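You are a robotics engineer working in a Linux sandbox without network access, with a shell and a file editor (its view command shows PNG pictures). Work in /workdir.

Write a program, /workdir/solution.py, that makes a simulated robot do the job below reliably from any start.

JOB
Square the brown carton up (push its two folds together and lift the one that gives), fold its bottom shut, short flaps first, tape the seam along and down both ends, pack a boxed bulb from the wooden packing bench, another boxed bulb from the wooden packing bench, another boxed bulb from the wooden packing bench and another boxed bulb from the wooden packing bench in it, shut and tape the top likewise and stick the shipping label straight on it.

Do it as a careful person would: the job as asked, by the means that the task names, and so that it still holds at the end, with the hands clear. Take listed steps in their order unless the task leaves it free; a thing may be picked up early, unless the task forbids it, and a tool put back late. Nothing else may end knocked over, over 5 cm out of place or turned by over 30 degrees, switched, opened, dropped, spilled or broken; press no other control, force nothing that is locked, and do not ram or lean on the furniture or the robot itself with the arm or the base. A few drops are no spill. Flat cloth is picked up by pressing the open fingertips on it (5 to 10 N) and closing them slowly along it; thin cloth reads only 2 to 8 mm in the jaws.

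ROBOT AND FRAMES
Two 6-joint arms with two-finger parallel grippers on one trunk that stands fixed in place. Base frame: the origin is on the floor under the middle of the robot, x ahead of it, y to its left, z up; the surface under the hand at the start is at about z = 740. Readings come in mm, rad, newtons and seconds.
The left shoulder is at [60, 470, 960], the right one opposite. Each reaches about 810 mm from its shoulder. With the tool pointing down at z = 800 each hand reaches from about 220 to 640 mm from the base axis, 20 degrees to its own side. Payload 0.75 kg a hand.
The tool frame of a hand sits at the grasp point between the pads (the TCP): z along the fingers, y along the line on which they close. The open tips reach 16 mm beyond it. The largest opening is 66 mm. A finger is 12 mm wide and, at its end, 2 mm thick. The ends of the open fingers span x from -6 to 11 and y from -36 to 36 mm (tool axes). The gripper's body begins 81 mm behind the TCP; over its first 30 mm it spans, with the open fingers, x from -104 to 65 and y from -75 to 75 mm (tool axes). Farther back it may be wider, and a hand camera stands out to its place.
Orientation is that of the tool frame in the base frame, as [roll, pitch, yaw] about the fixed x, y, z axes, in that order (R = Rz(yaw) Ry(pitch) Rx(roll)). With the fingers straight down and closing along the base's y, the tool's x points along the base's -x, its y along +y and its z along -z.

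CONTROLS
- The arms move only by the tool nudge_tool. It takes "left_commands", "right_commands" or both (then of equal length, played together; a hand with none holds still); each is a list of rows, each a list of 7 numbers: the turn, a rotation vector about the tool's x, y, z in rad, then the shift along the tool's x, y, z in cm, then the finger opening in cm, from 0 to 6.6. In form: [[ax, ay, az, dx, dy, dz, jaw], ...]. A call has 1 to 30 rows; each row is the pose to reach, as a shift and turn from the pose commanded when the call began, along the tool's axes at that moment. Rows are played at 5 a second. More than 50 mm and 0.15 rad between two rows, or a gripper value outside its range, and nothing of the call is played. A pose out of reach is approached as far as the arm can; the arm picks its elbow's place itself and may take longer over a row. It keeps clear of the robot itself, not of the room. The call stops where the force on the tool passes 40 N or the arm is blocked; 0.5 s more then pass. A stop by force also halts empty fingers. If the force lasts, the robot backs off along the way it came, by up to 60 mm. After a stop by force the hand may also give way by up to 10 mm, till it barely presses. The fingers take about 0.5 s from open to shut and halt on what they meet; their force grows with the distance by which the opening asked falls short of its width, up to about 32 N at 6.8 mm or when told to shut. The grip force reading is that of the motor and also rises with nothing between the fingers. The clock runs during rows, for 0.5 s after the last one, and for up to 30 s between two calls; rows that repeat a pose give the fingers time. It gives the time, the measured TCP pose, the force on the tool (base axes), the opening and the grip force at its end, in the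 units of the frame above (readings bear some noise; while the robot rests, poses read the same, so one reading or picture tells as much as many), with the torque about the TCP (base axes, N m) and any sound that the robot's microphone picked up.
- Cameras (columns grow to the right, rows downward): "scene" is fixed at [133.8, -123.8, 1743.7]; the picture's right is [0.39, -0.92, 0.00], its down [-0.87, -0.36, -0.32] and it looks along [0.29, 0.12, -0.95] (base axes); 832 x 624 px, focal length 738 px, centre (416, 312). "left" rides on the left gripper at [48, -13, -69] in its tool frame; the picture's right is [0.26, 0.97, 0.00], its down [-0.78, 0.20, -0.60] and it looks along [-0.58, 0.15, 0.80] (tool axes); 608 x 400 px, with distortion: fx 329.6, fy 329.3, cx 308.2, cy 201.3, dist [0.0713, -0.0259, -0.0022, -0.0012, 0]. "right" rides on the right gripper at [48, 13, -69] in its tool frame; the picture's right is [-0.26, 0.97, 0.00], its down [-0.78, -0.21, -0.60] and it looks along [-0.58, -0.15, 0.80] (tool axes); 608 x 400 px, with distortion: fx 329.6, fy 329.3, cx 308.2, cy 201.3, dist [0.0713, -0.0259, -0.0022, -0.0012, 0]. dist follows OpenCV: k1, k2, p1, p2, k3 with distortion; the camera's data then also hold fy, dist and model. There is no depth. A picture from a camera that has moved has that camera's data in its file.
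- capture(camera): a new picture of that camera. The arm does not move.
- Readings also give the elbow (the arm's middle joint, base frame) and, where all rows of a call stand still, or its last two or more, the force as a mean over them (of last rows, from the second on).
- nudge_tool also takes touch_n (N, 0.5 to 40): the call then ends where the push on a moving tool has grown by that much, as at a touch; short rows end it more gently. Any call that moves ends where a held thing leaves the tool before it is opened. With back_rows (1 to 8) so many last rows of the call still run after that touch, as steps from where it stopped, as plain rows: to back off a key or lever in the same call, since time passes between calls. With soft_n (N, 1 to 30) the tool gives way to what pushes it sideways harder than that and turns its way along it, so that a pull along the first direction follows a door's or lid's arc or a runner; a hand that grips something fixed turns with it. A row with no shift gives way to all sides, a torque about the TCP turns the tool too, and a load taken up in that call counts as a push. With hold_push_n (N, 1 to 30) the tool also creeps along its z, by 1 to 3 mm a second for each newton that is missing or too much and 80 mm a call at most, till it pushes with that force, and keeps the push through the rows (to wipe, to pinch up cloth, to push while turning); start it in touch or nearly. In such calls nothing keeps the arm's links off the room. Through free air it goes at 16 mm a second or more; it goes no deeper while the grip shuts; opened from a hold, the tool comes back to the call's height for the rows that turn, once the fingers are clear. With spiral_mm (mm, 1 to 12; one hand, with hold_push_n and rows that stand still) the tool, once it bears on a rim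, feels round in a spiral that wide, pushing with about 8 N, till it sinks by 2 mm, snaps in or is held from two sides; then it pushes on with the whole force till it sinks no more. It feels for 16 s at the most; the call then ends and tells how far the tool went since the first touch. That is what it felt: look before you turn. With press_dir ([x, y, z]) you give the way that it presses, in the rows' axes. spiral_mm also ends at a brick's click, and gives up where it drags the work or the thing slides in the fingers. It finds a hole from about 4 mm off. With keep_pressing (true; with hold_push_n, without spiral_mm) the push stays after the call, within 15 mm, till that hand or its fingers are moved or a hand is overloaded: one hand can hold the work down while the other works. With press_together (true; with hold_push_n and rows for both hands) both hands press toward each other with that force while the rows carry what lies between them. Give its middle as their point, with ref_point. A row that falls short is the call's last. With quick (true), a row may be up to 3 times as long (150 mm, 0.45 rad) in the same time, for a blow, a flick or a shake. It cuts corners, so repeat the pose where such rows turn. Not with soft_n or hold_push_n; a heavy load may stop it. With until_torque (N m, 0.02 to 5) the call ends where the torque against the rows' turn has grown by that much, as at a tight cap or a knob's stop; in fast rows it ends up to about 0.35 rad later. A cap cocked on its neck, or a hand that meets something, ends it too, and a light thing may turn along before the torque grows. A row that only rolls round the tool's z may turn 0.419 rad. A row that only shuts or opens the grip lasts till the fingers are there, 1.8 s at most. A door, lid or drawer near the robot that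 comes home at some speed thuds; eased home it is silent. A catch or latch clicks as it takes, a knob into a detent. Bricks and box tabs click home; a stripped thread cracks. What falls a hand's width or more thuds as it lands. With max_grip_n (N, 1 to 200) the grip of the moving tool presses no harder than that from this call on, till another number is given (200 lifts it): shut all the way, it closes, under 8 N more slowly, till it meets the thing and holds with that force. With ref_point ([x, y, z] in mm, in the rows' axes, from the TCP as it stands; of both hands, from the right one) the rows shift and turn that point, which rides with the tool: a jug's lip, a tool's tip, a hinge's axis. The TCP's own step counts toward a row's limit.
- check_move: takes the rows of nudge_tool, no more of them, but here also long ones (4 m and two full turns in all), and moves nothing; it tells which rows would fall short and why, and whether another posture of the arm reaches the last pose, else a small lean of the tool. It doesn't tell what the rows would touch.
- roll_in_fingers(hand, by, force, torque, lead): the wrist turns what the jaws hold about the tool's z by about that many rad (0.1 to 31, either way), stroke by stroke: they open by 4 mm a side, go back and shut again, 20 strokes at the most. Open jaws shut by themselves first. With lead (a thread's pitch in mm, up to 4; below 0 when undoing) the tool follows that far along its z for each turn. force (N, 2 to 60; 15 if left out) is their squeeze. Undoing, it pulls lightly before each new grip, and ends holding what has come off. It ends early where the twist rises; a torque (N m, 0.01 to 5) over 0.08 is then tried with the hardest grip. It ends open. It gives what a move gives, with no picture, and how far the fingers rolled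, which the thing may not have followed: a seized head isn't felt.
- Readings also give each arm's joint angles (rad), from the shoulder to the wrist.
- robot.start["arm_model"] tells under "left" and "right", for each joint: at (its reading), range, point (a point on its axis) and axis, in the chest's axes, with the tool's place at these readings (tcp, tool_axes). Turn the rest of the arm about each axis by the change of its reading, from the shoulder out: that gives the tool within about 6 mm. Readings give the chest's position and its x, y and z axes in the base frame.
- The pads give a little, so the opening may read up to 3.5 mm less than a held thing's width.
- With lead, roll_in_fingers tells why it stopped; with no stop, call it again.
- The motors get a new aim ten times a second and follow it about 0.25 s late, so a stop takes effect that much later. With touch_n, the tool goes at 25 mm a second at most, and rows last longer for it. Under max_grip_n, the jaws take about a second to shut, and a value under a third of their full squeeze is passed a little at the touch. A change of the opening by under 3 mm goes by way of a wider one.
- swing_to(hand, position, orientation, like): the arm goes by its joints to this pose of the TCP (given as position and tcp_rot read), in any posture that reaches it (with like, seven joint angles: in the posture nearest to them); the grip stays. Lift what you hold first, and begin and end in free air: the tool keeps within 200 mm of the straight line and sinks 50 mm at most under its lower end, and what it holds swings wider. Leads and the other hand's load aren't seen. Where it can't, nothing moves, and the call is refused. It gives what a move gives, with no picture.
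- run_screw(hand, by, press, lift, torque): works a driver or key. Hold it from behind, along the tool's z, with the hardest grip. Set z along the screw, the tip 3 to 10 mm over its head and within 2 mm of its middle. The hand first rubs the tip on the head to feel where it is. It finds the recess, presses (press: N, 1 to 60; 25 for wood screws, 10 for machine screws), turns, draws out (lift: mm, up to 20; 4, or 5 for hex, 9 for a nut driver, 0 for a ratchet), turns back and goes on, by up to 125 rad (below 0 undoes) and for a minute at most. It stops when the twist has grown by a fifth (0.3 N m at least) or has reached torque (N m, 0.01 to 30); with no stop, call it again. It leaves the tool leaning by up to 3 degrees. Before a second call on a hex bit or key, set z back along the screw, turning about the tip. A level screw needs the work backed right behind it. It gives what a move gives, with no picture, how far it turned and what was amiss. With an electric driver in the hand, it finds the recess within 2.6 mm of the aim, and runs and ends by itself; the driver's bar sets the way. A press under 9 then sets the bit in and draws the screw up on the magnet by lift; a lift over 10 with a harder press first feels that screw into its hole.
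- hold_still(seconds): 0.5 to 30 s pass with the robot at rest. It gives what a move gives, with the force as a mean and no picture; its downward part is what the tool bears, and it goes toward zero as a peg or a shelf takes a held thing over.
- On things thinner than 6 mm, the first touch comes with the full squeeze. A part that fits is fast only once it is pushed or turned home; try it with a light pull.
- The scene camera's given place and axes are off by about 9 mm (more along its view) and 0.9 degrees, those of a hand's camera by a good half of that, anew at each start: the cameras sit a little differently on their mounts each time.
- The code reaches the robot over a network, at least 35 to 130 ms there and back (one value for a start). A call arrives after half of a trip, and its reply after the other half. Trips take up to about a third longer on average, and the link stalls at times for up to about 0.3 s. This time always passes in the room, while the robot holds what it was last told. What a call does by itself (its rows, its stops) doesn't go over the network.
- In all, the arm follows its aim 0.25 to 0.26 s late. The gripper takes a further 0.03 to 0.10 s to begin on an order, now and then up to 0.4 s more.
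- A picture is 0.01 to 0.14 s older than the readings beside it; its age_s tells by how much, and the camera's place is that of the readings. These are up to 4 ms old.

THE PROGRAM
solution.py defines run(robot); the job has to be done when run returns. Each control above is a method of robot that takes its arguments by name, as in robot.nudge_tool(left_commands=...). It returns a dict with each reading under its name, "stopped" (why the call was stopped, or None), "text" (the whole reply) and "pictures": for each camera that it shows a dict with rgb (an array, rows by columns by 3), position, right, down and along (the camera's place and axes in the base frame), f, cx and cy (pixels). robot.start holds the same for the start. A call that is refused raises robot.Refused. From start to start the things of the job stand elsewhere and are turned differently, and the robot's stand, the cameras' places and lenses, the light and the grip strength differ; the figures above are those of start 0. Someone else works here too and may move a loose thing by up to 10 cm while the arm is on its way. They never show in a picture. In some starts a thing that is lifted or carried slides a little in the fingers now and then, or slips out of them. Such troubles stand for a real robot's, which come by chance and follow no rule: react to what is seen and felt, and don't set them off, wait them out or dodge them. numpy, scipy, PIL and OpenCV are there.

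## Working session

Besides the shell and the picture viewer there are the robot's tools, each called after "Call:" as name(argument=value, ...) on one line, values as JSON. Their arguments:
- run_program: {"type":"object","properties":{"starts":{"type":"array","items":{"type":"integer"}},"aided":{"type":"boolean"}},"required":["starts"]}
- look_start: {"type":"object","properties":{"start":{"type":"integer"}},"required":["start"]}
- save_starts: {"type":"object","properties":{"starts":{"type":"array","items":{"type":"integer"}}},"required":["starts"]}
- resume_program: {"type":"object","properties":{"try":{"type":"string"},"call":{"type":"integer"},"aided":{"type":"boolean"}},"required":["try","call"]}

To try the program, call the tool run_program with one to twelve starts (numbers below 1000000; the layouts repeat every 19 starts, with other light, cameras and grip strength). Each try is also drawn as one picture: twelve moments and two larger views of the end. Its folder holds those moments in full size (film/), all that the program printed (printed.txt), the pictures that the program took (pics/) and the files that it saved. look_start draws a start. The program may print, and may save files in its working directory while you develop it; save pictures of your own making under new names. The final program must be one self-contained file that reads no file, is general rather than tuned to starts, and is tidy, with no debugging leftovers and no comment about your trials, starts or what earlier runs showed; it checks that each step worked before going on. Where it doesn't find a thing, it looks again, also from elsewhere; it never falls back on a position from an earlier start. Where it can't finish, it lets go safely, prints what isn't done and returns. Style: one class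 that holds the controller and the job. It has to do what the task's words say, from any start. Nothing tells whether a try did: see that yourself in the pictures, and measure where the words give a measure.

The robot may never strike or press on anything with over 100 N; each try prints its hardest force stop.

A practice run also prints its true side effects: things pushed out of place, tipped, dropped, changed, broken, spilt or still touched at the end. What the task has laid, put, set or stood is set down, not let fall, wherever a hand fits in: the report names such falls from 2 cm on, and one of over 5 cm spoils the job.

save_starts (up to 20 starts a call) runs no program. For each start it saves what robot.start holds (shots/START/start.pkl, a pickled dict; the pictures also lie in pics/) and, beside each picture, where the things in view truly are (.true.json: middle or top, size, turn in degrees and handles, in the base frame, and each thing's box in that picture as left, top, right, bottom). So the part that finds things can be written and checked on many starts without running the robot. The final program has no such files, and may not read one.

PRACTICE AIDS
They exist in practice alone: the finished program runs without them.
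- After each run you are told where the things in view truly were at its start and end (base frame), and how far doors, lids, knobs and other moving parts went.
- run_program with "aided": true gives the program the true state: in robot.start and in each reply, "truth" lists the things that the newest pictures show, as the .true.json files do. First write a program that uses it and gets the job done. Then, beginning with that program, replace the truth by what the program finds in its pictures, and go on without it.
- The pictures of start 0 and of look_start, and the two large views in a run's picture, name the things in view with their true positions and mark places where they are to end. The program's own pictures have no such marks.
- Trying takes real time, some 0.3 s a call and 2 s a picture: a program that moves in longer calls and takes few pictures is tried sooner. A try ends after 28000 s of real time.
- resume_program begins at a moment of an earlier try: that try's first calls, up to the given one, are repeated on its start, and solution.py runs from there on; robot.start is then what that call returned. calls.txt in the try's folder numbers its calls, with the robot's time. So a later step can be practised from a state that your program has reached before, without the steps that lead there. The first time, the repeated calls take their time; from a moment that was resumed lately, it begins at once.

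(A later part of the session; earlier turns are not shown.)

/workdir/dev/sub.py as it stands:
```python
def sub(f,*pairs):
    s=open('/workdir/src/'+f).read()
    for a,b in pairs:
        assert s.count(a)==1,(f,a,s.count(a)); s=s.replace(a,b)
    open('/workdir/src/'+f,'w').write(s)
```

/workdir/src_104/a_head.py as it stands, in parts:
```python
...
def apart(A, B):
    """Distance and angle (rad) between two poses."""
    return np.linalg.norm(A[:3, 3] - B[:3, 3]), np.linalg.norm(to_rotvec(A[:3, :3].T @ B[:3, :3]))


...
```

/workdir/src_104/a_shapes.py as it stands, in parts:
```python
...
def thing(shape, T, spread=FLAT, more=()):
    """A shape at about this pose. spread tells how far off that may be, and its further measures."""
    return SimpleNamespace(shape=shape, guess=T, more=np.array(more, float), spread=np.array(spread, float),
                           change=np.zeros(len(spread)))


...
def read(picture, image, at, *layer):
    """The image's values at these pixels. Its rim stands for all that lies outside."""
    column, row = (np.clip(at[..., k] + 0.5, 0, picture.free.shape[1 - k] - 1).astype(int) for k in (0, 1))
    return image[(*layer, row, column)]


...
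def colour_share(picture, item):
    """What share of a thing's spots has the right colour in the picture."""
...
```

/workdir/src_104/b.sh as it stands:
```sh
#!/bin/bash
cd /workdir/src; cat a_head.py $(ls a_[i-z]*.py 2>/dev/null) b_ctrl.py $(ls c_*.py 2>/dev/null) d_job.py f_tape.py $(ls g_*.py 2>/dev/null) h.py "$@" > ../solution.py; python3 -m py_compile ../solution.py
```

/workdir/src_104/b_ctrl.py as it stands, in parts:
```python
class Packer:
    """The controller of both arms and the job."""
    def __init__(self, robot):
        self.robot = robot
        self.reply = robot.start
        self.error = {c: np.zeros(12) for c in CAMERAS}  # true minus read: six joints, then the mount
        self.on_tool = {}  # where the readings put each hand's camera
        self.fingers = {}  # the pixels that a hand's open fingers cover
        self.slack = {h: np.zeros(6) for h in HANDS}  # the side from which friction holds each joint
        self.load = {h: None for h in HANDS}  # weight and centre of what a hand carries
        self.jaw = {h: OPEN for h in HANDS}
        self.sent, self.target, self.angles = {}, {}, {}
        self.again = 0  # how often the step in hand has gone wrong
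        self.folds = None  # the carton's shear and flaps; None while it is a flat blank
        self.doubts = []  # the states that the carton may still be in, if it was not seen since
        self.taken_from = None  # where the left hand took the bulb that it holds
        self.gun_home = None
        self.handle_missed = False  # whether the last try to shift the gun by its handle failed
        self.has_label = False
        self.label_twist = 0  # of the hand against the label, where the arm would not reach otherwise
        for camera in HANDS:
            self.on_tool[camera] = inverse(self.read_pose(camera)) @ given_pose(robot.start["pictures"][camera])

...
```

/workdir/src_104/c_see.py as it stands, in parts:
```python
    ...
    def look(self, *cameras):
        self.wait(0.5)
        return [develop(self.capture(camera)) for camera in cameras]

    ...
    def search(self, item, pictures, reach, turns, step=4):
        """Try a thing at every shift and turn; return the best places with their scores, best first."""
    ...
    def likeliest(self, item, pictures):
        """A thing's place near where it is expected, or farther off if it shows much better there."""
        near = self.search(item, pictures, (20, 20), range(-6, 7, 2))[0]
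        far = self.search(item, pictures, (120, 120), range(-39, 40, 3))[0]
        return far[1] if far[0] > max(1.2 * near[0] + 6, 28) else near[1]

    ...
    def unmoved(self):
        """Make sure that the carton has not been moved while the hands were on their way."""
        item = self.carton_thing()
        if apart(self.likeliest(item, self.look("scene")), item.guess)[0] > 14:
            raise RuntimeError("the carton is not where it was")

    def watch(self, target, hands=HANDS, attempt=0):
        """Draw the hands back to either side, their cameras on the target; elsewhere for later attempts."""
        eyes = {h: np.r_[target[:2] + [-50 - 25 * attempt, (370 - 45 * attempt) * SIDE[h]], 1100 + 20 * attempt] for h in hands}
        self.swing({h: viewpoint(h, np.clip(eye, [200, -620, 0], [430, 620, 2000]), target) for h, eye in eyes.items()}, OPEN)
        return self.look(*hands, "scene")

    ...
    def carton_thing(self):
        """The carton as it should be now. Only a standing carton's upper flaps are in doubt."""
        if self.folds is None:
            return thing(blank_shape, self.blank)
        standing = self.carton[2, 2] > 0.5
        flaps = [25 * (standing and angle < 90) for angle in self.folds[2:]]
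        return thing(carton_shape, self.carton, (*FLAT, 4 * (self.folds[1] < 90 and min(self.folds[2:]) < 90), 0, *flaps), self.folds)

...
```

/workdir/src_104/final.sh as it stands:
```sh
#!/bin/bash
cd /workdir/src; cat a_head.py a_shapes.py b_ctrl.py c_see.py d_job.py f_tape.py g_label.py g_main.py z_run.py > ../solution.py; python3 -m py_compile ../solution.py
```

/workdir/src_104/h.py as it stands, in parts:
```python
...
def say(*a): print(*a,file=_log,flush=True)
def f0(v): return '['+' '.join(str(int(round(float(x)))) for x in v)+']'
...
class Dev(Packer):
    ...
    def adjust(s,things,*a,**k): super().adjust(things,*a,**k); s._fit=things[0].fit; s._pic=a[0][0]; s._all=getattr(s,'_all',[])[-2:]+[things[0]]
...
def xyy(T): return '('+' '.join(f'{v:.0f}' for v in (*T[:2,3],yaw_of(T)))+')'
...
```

View /tmp/m.png

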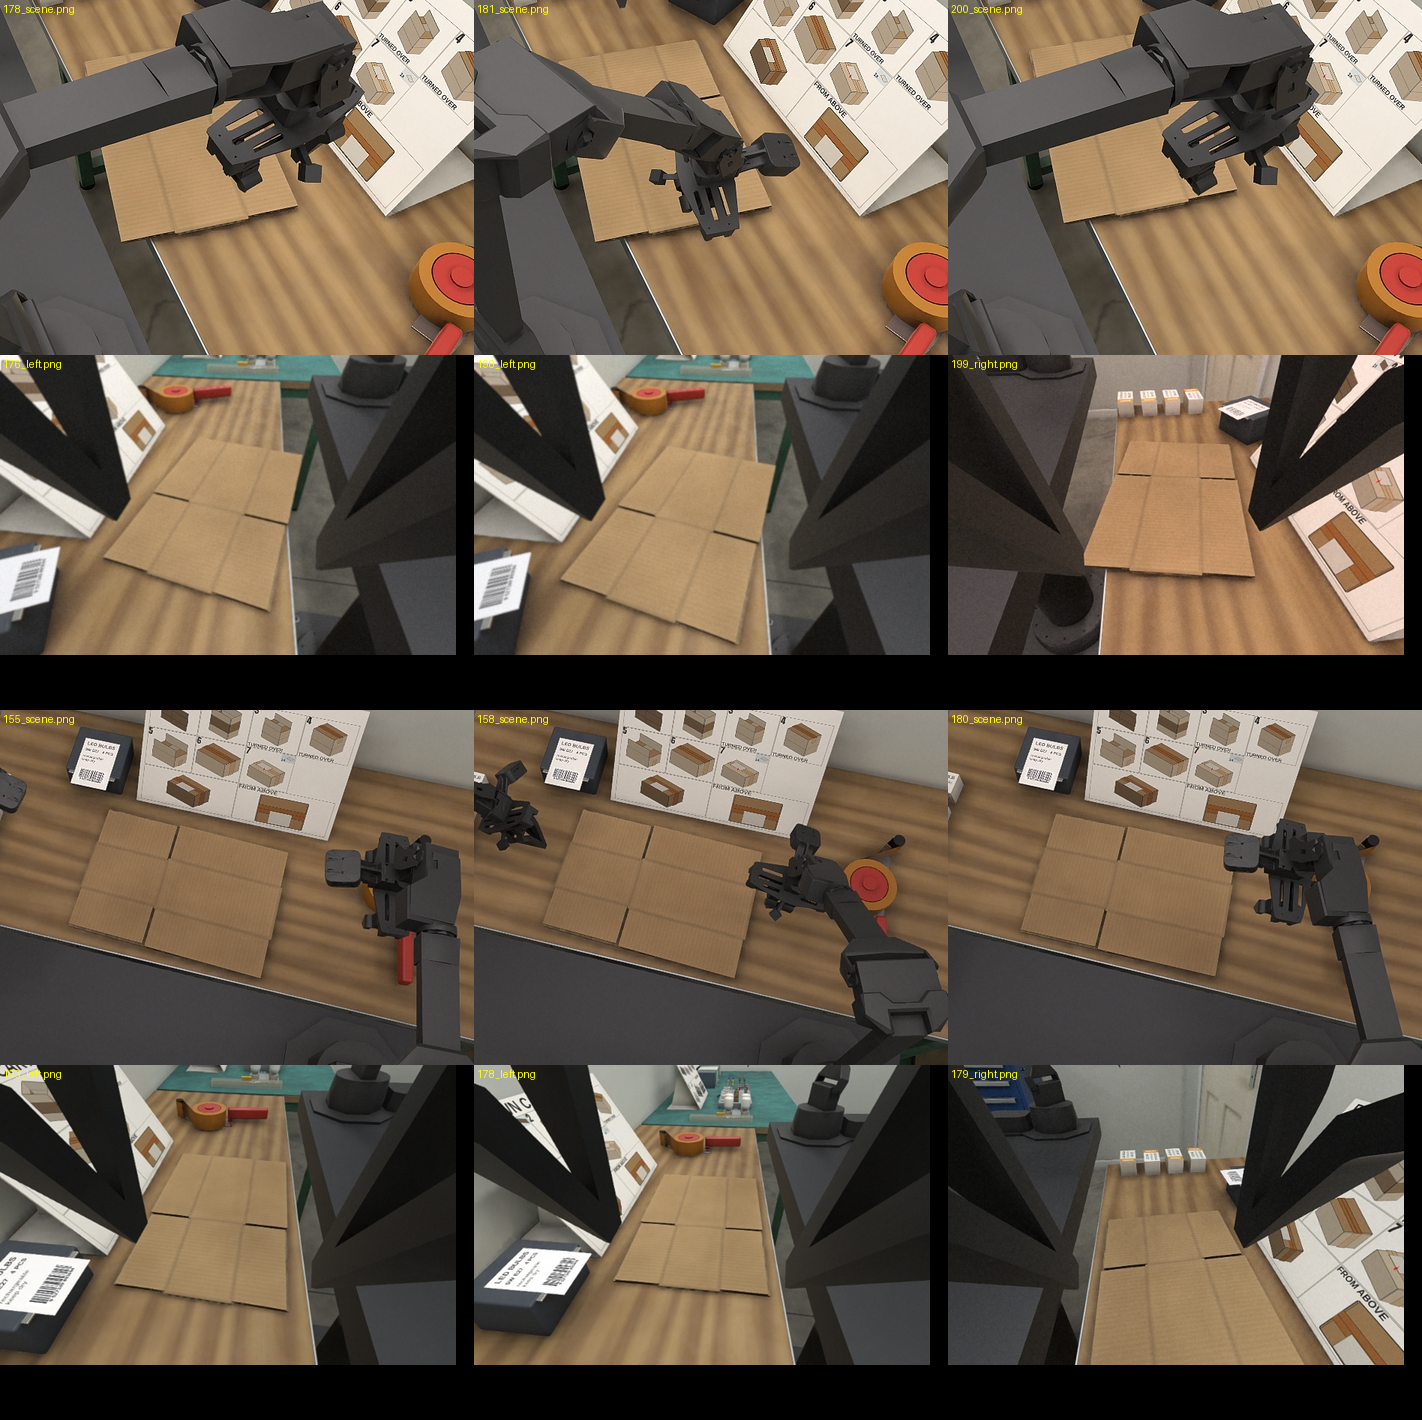

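```bash
cd /workdir/src; python3 - <<'E'
exec(open('/workdir/dev/sub.py').read())
sub('c_see.py',('''        """Make sure that the carton has not been moved while the hands were on their way."""
        item = self.carton_thing()
        if apart(self.likeliest(item, self.look("scene")), item.guess)[0] > 14:
            raise RuntimeError("the carton is not where it was")
''','''        """Make sure that the carton has not been moved while the hands were on their way.

        If a closer look has found it just where it was missed, the arms only hide it there.
        """
        item = self.carton_thing()
        hidden = self.again and self.missed_at is not None and apart(self.missed_at, item.guess)[0] < 8
        if not hidden and apart(self.likeliest(item, self.look("scene")), item.guess)[0] > 14:
            self.missed_at = item.guess
            raise RuntimeError("the carton is not where it was")
'''))
sub('b_ctrl.py',('''        self.taken_from = None  # where''','''        self.missed_at = None  # where the scene camera last failed to show the carton
        self.taken_from = None  # where'''))
E
cat b.sh; cat h.py | sed -n 1,130p | cut -c1-220
```

```text
#!/bin/bash
cd /workdir/src; cat a_head.py $(ls a_[i-z]*.py 2>/dev/null) b_ctrl.py $(ls c_*.py 2>/dev/null) d_job.py f_tape.py $(ls g_*.py 2>/dev/null) h.py "$@" > ../solution.py; python3 -m py_compile ../solution.py

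# ======================= development harness =======================
from scipy.optimize import least_squares
import pickle, os, sys, traceback, glob
np.set_printoptions(precision=2,suppress=True,linewidth=200)
MOCK=os.getcwd().startswith('/tmp/mock')
_log=sys.stdout if MOCK else open('log.txt','w')
def say(*a): print(*a,file=_log,flush=True)
def f0(v): return '['+' '.join(str(int(round(float(x)))) for x in v)+']'
def hand_points(j):
    P=[]
    for z in (16,0,-25,-50,-80):
        for s in (1,-1):
            for x in (-6,min(6+(16-z)*.34,30)): P.append([x,s*(j/2+2+min((16-z)*.42,25)),z])
    P+=[[x,y,z] for x in (-35,35) for y in (-75,-35,0,35,75) for z in (-81,-105)]
    P+=[[x,y,z] for x in (-104,-70) for y in (-25,25) for z in (-95,-135)]+[[65,y,z] for y in (-30,30) for z in (-69,-120)]
    P+=[[35*cos(a),35*sin(a),z] for a in range(0,360,60) for z in (-150,-200,-235)]
    return np.array(P)
def boxdist(T,half,P):
    d=np.abs(place(inverse(T),P))-half
    return (np.linalg.norm(np.maximum(d,0),axis=1)+np.minimum(d.max(1),0)).min()
class Dev(Packer):
    QUIET=True; WATCH=('brown carton','shipping label')
    def __init__(s,robot):
        if RESUME and not MOCK:
            s.robot=robot; s.reply=robot.start
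        else: super().__init__(robot); s.number=0
        s.truth={}; s.shown={}; s.states={}; s.tr=[]; s.note(robot.start)
        if RESUME and not MOCK:
            S=min((pickle.load(open(f,'rb')) for f in glob.glob(f'/workdir/runs/{RESUME}*/states.pkl')),key=lambda S:min(abs(k-s.reply['time'])+np.linalg.norm(pickle.loads(v).get('sent',{}).get('left',np.eye(4))[:3,3]-s.
            say('resume',s.reply['time'],max(s.states)); s.__dict__.update(pickle.loads(s.states[max(s.states)])); s.doubts=[]; s.__dict__.setdefault('gun_home',None); s.handle_missed=False; s.__dict__.setdefault('has_la
    def keep(s):
        s.states[round(s.reply['time'],1)]=pickle.dumps({k:v for k,v in s.__dict__.items() if k not in('robot','reply','states','shown','tr','pictures','doubts','handle_seen') and not callable(v) and k[0]!='_'})
        pickle.dump(s.states,open('states.pkl','wb'))
    def note(s,r):
        s.tr=r.get('truth',[])
        for t in s.tr:
            if t['name']=='boxed bulb': s.tb=getattr(s,'tb',[])[-11:]+[t]
            if t['name']!='boxed bulb': s.truth[t['name'].replace('brown carton ','')]=t
    def show(s):
        o=[]
        for t in s.tr:
            n=t['name'].replace('brown carton ','')
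            if 'now' in t: o.append(f"{''.join(w[0] for w in n.split())}={t['now']:.0f}")
            elif n in s.WATCH: o.append(f"{n.split()[-1]}{f0(t['centre'])}y{t['yaw']:.0f}t{t['tilt']}")
        key=lambda x:x.split('=')[0].split('[')[0]; o=[x.replace('=-0','=0') for x in sorted(o)]
        new=[x for x in o if s.shown.get(key(x))!=x and key(x) not in('rw','bw')]; s.shown.update({key(x):x for x in o})
        if new and not MOCK: say('   T:',' '.join(new))
    def obstacles(s):
        e=getattr(s,'near_edge',205)+35
        o={'plat':(pose([0,0,800]),[160,420,90])}
        if hasattr(s,'label'):
            o['feeder']=(s.label@pose([14,0,-38]),[72,60,38]); o['leaflet']=(pose([e+305+50+5,-190+s.dy,873],turn(Y,19.7)),[5,210,143])
            fn=[f.name for f in traceback.extract_stack()]
            if 'swing' in fn or 'square' in fn or 'carry' in fn:
                for k,b in s.bulbs.items(): o[f'bulb{k}']=(b,BULB)
                if s.load['right'] is None: o['roll']=(s.gun0@pose([-101,60,0]),[50,50,29]); o['handle']=(s.gun0@pose([-231,34,0]),[64,11,14])
            if ('swing' in fn or 'withdraw_gun' in fn or 'take_gun' in fn or 'put_gun_back' in fn) and s.folds is not None: o['carton']=(s.carton,[82,122,58 if s.folds[2]>=90 else 100 if s.folds[2]>45 else 136])
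        return o
    def play(s,steps,**kw):
        for h in steps[0]:
            for i,st in enumerate(steps):
                if solve(h,st[h][0]) is None: say('UNREACHABLE',h,i,len(steps),f0(st[h][0][:3,3]),st[h][0][:3,2],'wrist',np.linalg.norm(place(st[h][0],-200*Z)-[60,470*SIDE[h],960]).round()); break
        if MOCK:
            o=[]
            for h in steps[0]:
                Q=np.array([solve(h,st[h][0]) for st in steps if solve(h,st[h][0]) is not None]).reshape(-1,6)
                if len(Q) and (np.abs(np.diff(Q,axis=0)).max(initial=0)>.5 or (Q-JOINT_LOW).min()<.06 or (JOINT_HIGH-Q).min()<.06 or Q[:,4].min()<.15 or Q[:,2].min()<.45): o.append(f'{h} joints {Q.min(0)} {Q.max(0)}')
                P=np.vstack([place(st[h][0],hand_points(st[h][2] if st[h][2] is not None else s.jaw[h])) for st in steps])
                if s.load[h] is not None: P=np.vstack([P]+[place(st[h][0]@inverse(s.held),GUNP) for st in steps])
                if s.load[h] is not None and s.load[h][0]>3:
                    lo=min(place(st[h][0]@inverse(s.held),GUNP)[:,2].min() for st in steps)-BENCH
                    if lo<18: o.append(f'gun low {lo:.0f}')
                if h=='left' and s.has_label and 'swing' in [f.name for f in traceback.extract_stack()]: P=np.vstack([P]+[place(st[h][0],[[-38,0,115],[38,0,115]]) for st in steps])
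                for n,(T,half) in s.obstacles().items():
                    d=boxdist(T,np.array(half),P)
                    if d<10: o.append(f'{h} {n} {d:.0f}')
            if len(steps[0])==2 or True:
                d=min(np.linalg.norm(place(st.get('left',s.target['left'])[0],hand_points(66))[:,None]-place(st.get('right',s.target['right'])[0],hand_points(66)),axis=2).min() for st in steps)
                if d<35: o.append(f'hands {d:.0f}')
            if o: say('  !',s.where(),'; '.join(o))
        return super().play(steps,**kw)
    def where(s):
        st=[f for f in traceback.extract_stack() if f.name not in('play','follow','move','mv','sw','together','send','swing','where','watch','look','find','find_carton','see_carton','confirm','unmoved','grip','roll','fee
        return f'{st[-1].name}:{st[-1].lineno}' if st else ''
    def send(s,rows,options):
        ok=super().send(rows,options); L=s.reply
        if not MOCK and not (s.QUIET and ok):
            say(f"t{L['time']:.1f} {s.where()} "+' | '.join(f"{h[0]} {f0(s.tool(h)[:3,3])} e{f0(s.tool(h)[:3,3]-s.aimed(h)[:3,3])} F{f0(L[h+'_ft_force'])} j{L[h+'_opening']}" for h in rows[0]))
        if L['stopped']: say('   STOP',L['stopped'][:160])
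        for l in L['text'].split('\n'):
            if l and l!=L["stopped"] and not l.startswith(('left_','right_','time','chest','left joints allow','right joints allow','stops so far','heard: rip')): say('   >>',l[:200],s.where() if 'snap' in l else '')
        return ok
    def capture(s,camera):
        r=s.robot.capture(camera=camera); s.note(r); s.show(); return s.picture_from(camera,r['pictures'][camera])
    def look(s,*c): return [] if MOCK else super().look(*c)
    def press_down(s,hand,*a):
        super().press_down(hand,*a)
        if not MOCK and hand=='left': say('   hold',f0(s.miss(hand)),'z',round(s.tool(hand)[2,3]-s.carton[2,3],1),'F',f0(s.reply[hand+'_ft_force']))
    def grip(s,hand,jaw,force=200):
        o=super().grip(hand,jaw,force)
        if not MOCK and jaw==0: say('   grip',hand,o,s.reply[hand+'_gripper_force'])
        return 20 if MOCK and hand=='right' else o
    def survey(s):
        if not MOCK:
            t0=time.process_time(); super().survey(); say('  bench',round(s.near_edge),round(s.left_end),'blank',xyy(s.blank),'label',xyy(s.label),*[xyy(b) for b in s.bulbs.values()],'cpu',round(time.process_time()-t0))
            return say('  ',*[f0(s.error[c]*([1e3]*6+[1]*3+[1e3]*3)) for c in CAMERAS])
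        k=int(os.environ.get('K',10))
        L={}; exec(open('/workdir/dev/layouts.py').read().replace("__name__=='__main__'","0"),L); o,b=L['things'](k)
        lw=o.get('left wall',o.get('back wall')); yaw=np.degrees(np.arctan2(-lw['axis'][1],-lw['axis'][0]))
        s.blank=flat(*lw['centre'][:2],740,yaw)@pose([0,-120 if 'left wall' in o else 80,0])
        s.bulbs=dict(enumerate(sorted([flat(*t['centre'],t['yaw']) for t in b],key=lambda T:-T[1,3]))); t=o['shipping label']; s.label=flat(*t['centre'],t['yaw']+90)
        dx,dy=SHIFT.get(k,(0,0)); s.near_edge=205+dx; s.left_end=390+dy; s.dy=dy
        g=[float(v) for v in os.environ.get('G','424,-548,5').split(',')]; s.gun0=flat(g[0]+dx,g[1]+dy,769,g[2])@pose([142,-51,0])
        for h in HANDS: s.synchronise(h)
        s.park()
    def calibrate(s,*a):
        th=super().calibrate(*a); say('  fits',f0([t.fit*100 for t in th])); return th
    def find(s,items,hands=HANDS,**k):
        if not MOCK: return super().find(items,hands,**k)
        s.watch(items[0].guess[:3,3],hands); return items[0]
    def locate(s,item,pictures):
        g=item.guess; super().locate(item,pictures)
        say('   locate',getattr(item.shape,'__name__','stuck')[:6],xyy(pose_of(item)),'z',round(item.guess[2,3]),'d',f0(pose_of(item)[:2,3]-g[:2,3]),f0(item.more+item.change[6:]),'fit',round(item.fit,2),int(item.count));
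    def confirm(s,item,hand,*a):
        if MOCK: return item.guess
        g=item.guess; s._all=[]
        try: return super().confirm(item,hand,*a)
        finally:
            item=max(s._all,key=lambda e:e.fit-apart(g,e.guess)[0]/400)
```

```bash
cd /workdir/src; sed -n 130,214p h.py | cut -c1-200; cat > t6.py <<'E'
RESUME=None; UNTIL=5; MAXRETREAT=16
_sq=Dev.square
def _square(s):
    s.QUIET=False
    try: return _sq(s)
    finally: s.QUIET=True
Dev.square=_square
_un=Packer.unmoved
def _unmoved(s):
    item=s.carton_thing(); P=s.look('scene')
    for reach,turns in (((20,20),range(-6,7,2)),((120,120),range(-39,40,3))):
        sc,T=s.search(item,P,reach,turns)[0]; t=thing(item.shape,T,item.spread,item.more); s.adjust([t],[copy(p) for p in P],(4,3,2))
        say('   unm',round(sc),xyy(T),'d',f0(T[:2,3]-item.guess[:2,3]),'fit',round(t.fit,2),int(t.count),'col',round(colour_share(P[0],t),2))
    return _un(s)
Dev.unmoved=_unmoved
E
./b.sh t6.py
```

```text
            item=max(s._all,key=lambda e:e.fit-apart(g,e.guess)[0]/400)
            say('   confirm',item.shape.__name__[:5],xyy(pose_of(item)),'d',(pose_of(item)-g)[:2,3].round(1),round(wrap(yaw_of(pose_of(item))-yaw_of(g)),1),'fit',round(item.fit,2),int(item.count),'tin
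    def adjust(s,things,*a,**k): super().adjust(things,*a,**k); s._fit=things[0].fit; s._pic=a[0][0]; s._all=getattr(s,'_all',[])[-2:]+[things[0]]
    def gun_has_slid(s):
        r=not MOCK and super().gun_has_slid()
        if r: say('   >> slid')
        return r
    def unmoved(s):
        if not MOCK: super().unmoved()
    def likeliest(s,item,pictures):
        if len(pictures)==1:
            n=s.search(item,pictures,(20,20),range(-6,7,2))[0]; f=s.search(item,pictures,(120,120),range(-39,40,3))[0]
            say('   hover',s.where(),round(n[0]),f0((n[1]-item.guess)[:2,3]),'far',round(f[0]),f0((f[1]-item.guess)[:2,3]))
        return super().likeliest(item,pictures)
    def find_gun(s):
        if MOCK:
            for eye in ((320,-500,1100),): s.swing({'right':viewpoint('right',np.array(eye),np.array([450,-530,BENCH]))},OPEN)
            return s.gun0
        G=super().find_gun(); t=s.truth.get('red tape gun'); say('   gun',xyy(G),xyy(flat(*t['centre'],t['yaw'])@pose([142,-51,0])) if t else ''); return G
    def measure_gun(s):
        if MOCK: return gun_grasp(float(os.environ.get('H',70))),1
        old=s.held; s.held,fit=super().measure_gun(); say('   gun in hand',fit>.6,round(fit,2),'hang',round(s.hang(),1),'at',place(s.held,9*Z).round(1),'jaw',s.opening('right'))
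        if s.truth:
            s.capture('left'); H,x=s.true_gun(); say('     true',x[:3].round(1),place(H,9*Z).round(1),'roller err',(inverse(s.held)-inverse(H))[:3,3].round(1))
        new,s.held=s.held,old
        return new,fit
    def sight_seam(s): return np.eye(4) if MOCK else super().sight_seam()
    def see_roller(s,eye):
        b=(inverse(s.carton)@s.tool('right')@inverse(s.held))[:3,3]
        if MOCK: return (b[0]-3 if b[1]<-130 else 0),b[2]+3,True
        r=super().see_roller(eye); o=''
        if s.truth: H,x=s.true_gun(); o=f"true {f0((inverse(s.carton)@s.tool('right')@inverse(H))[:3,3])} {f0(x[:2])}"
        say('   roller',np.round(r[:2],1),r[2],'believed',b.round(1),'hang',round(s.hang(),1),o); return r
    def shift_gun(s,gun): say('   >> shift gun',xyy(gun),gun[2,2].round(1)); super().shift_gun(gun)
    def push_gun(s,gun): say('   >> push gun',xyy(gun),gun[2,2].round(1)); super().push_gun(gun); say('     pushed',f0(s.miss('right')))
    def feel_down(s,h,m): f=s.miss(h)[2]; r=super().feel_down(h,m); say('     felt',round(f,1),round(r,1),'F',f0(s.reply[h+'_ft_force'])); return r
    def shift_carton(s,to): say('   >> shift carton',xyy(to)); super().shift_carton(to)
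    def tape_shows(s):
        r=MOCK or super().tape_shows(); say('   tape shows',r); return r
    def move(s,hand,*g,**k):
        super().move(hand,*g,**k)
        if not MOCK and k.get('speed') in(26,12) and hand=='right':
            w=(s.aimed('right')@pose(R=turn(Y,0))@inverse(s.held))[:3,3]; m=(place(s.tool('right')@inverse(s.aimed('right')),w)-w)@s.carton[:3,:3]
            o=''
            if s.truth:
                s.capture('scene'); H,x=s.true_gun(); G=inverse(s.carton)@s.tool('right')@inverse(H); o=f'true roller {f0(G[:3,3])} hang,pry {f0(x[:2])}'
            say('   feel',m.round(1),'along',place(s.held,9*Z)[0].round(1),o)
    def pick_bulb(s,*a): s._hold=super().pick_bulb(*a); return s._hold
    def release_bulb(s,jaw):
        if s.truth and not MOCK and hasattr(s,'_hold'):
            s.note(s.robot.capture(camera='left')); B=s.tool('left')@inverse(s._hold); t=min((t for t in s.tr if t['name']=='boxed bulb'),key=lambda t:np.linalg.norm(t['centre']-B[:3,3]),default=None)
            if t: say('   held bulb',f0(place(inverse(B),t['centre'])),'tilt',t.get('tilt'),'miss',f0(s.miss('left')))
        super().release_bulb(jaw)
    def look_for_bulbs(s): super().look_for_bulbs(); say('   bulbs',*[xyy(b)+'E'*int(on_end(b)) for b in s.bulbs.values()])
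    def label_shows(s): return MOCK or super().label_shows()
    def retreat(s):
        say('RETREAT',traceback.format_exc().strip().split('\n')[-1],[f'{f.name}:{f.lineno}' for f in traceback.extract_tb(sys.exc_info()[2])][2:]); s.retreats=getattr(s,'retreats',0)+1
        if s.retreats>MAXRETREAT: raise SystemError('too many retreats')
        super().retreat()
    def true_gun(s):
        t=s.truth['red tape gun']; T=s.tool('right')
        mk=lambda x:pose(x[3:],turn(X,x[2])@turn(Z,x[1])@gun_grasp(x[0])[:3,:3])
        def f(x):
            G=T@inverse(mk(x))
            return np.r_[place(G,[-142,51,0])-t['centre'],place(G,HANDLE0)-t['handles'][0],np.degrees(np.arccos(G[2,2]))-t['tilt'],x[2]*.3,(x[4]-33)*.2]
        r=least_squares(f,[70,0,0,-220,34,0])
        return mk(r.x),r.x
    def run(s):
        steps=s.steps()
        for s.number in range(s.number,min(len(steps),UNTIL+1)):
            what,step=steps[s.number]; s.keep(); say('==',s.number,what,round(s.reply['time'],1))
            if not s.attempt(what,step): return say('FAILED',what)
        s.number+=1; s.keep(); say('== end',round(s.reply['time'],1))
import time
if MOCK: WALL_PRESS=1
def xyy(T): return '('+' '.join(f'{v:.0f}' for v in (*T[:2,3],yaw_of(T)))+')'
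RESUME=None; UNTIL=99; MAXRETREAT=2
SHIFT={10:(0,100),1:(50,-50),5:(50,50),14:(50,50),8:(50,50),13:(50,50),3:(50,50),11:(50,50),2:(50,-50),6:(50,-50),16:(50,-50),17:(50,0),12:(50,0),9:(50,0)}
GUNP=np.array([[-101+53*cos(a),60.5+53*sin(a),z] for a in range(0,360,30) for z in (-28,28)]+[[x,y,z] for x in (11,-60) for y in (-11,11) for z in (-28,28)])
HANDLE0=np.array([-236,34,0])
def go(s): s.run()
def run(robot):
    s=Dev(robot)
    try: go(s)
    except Exception as e: say('ABORT',repr(e)); say('' if isinstance(e,SystemError) else traceback.format_exc()[-900:]); print('ABORT',repr(e))
```

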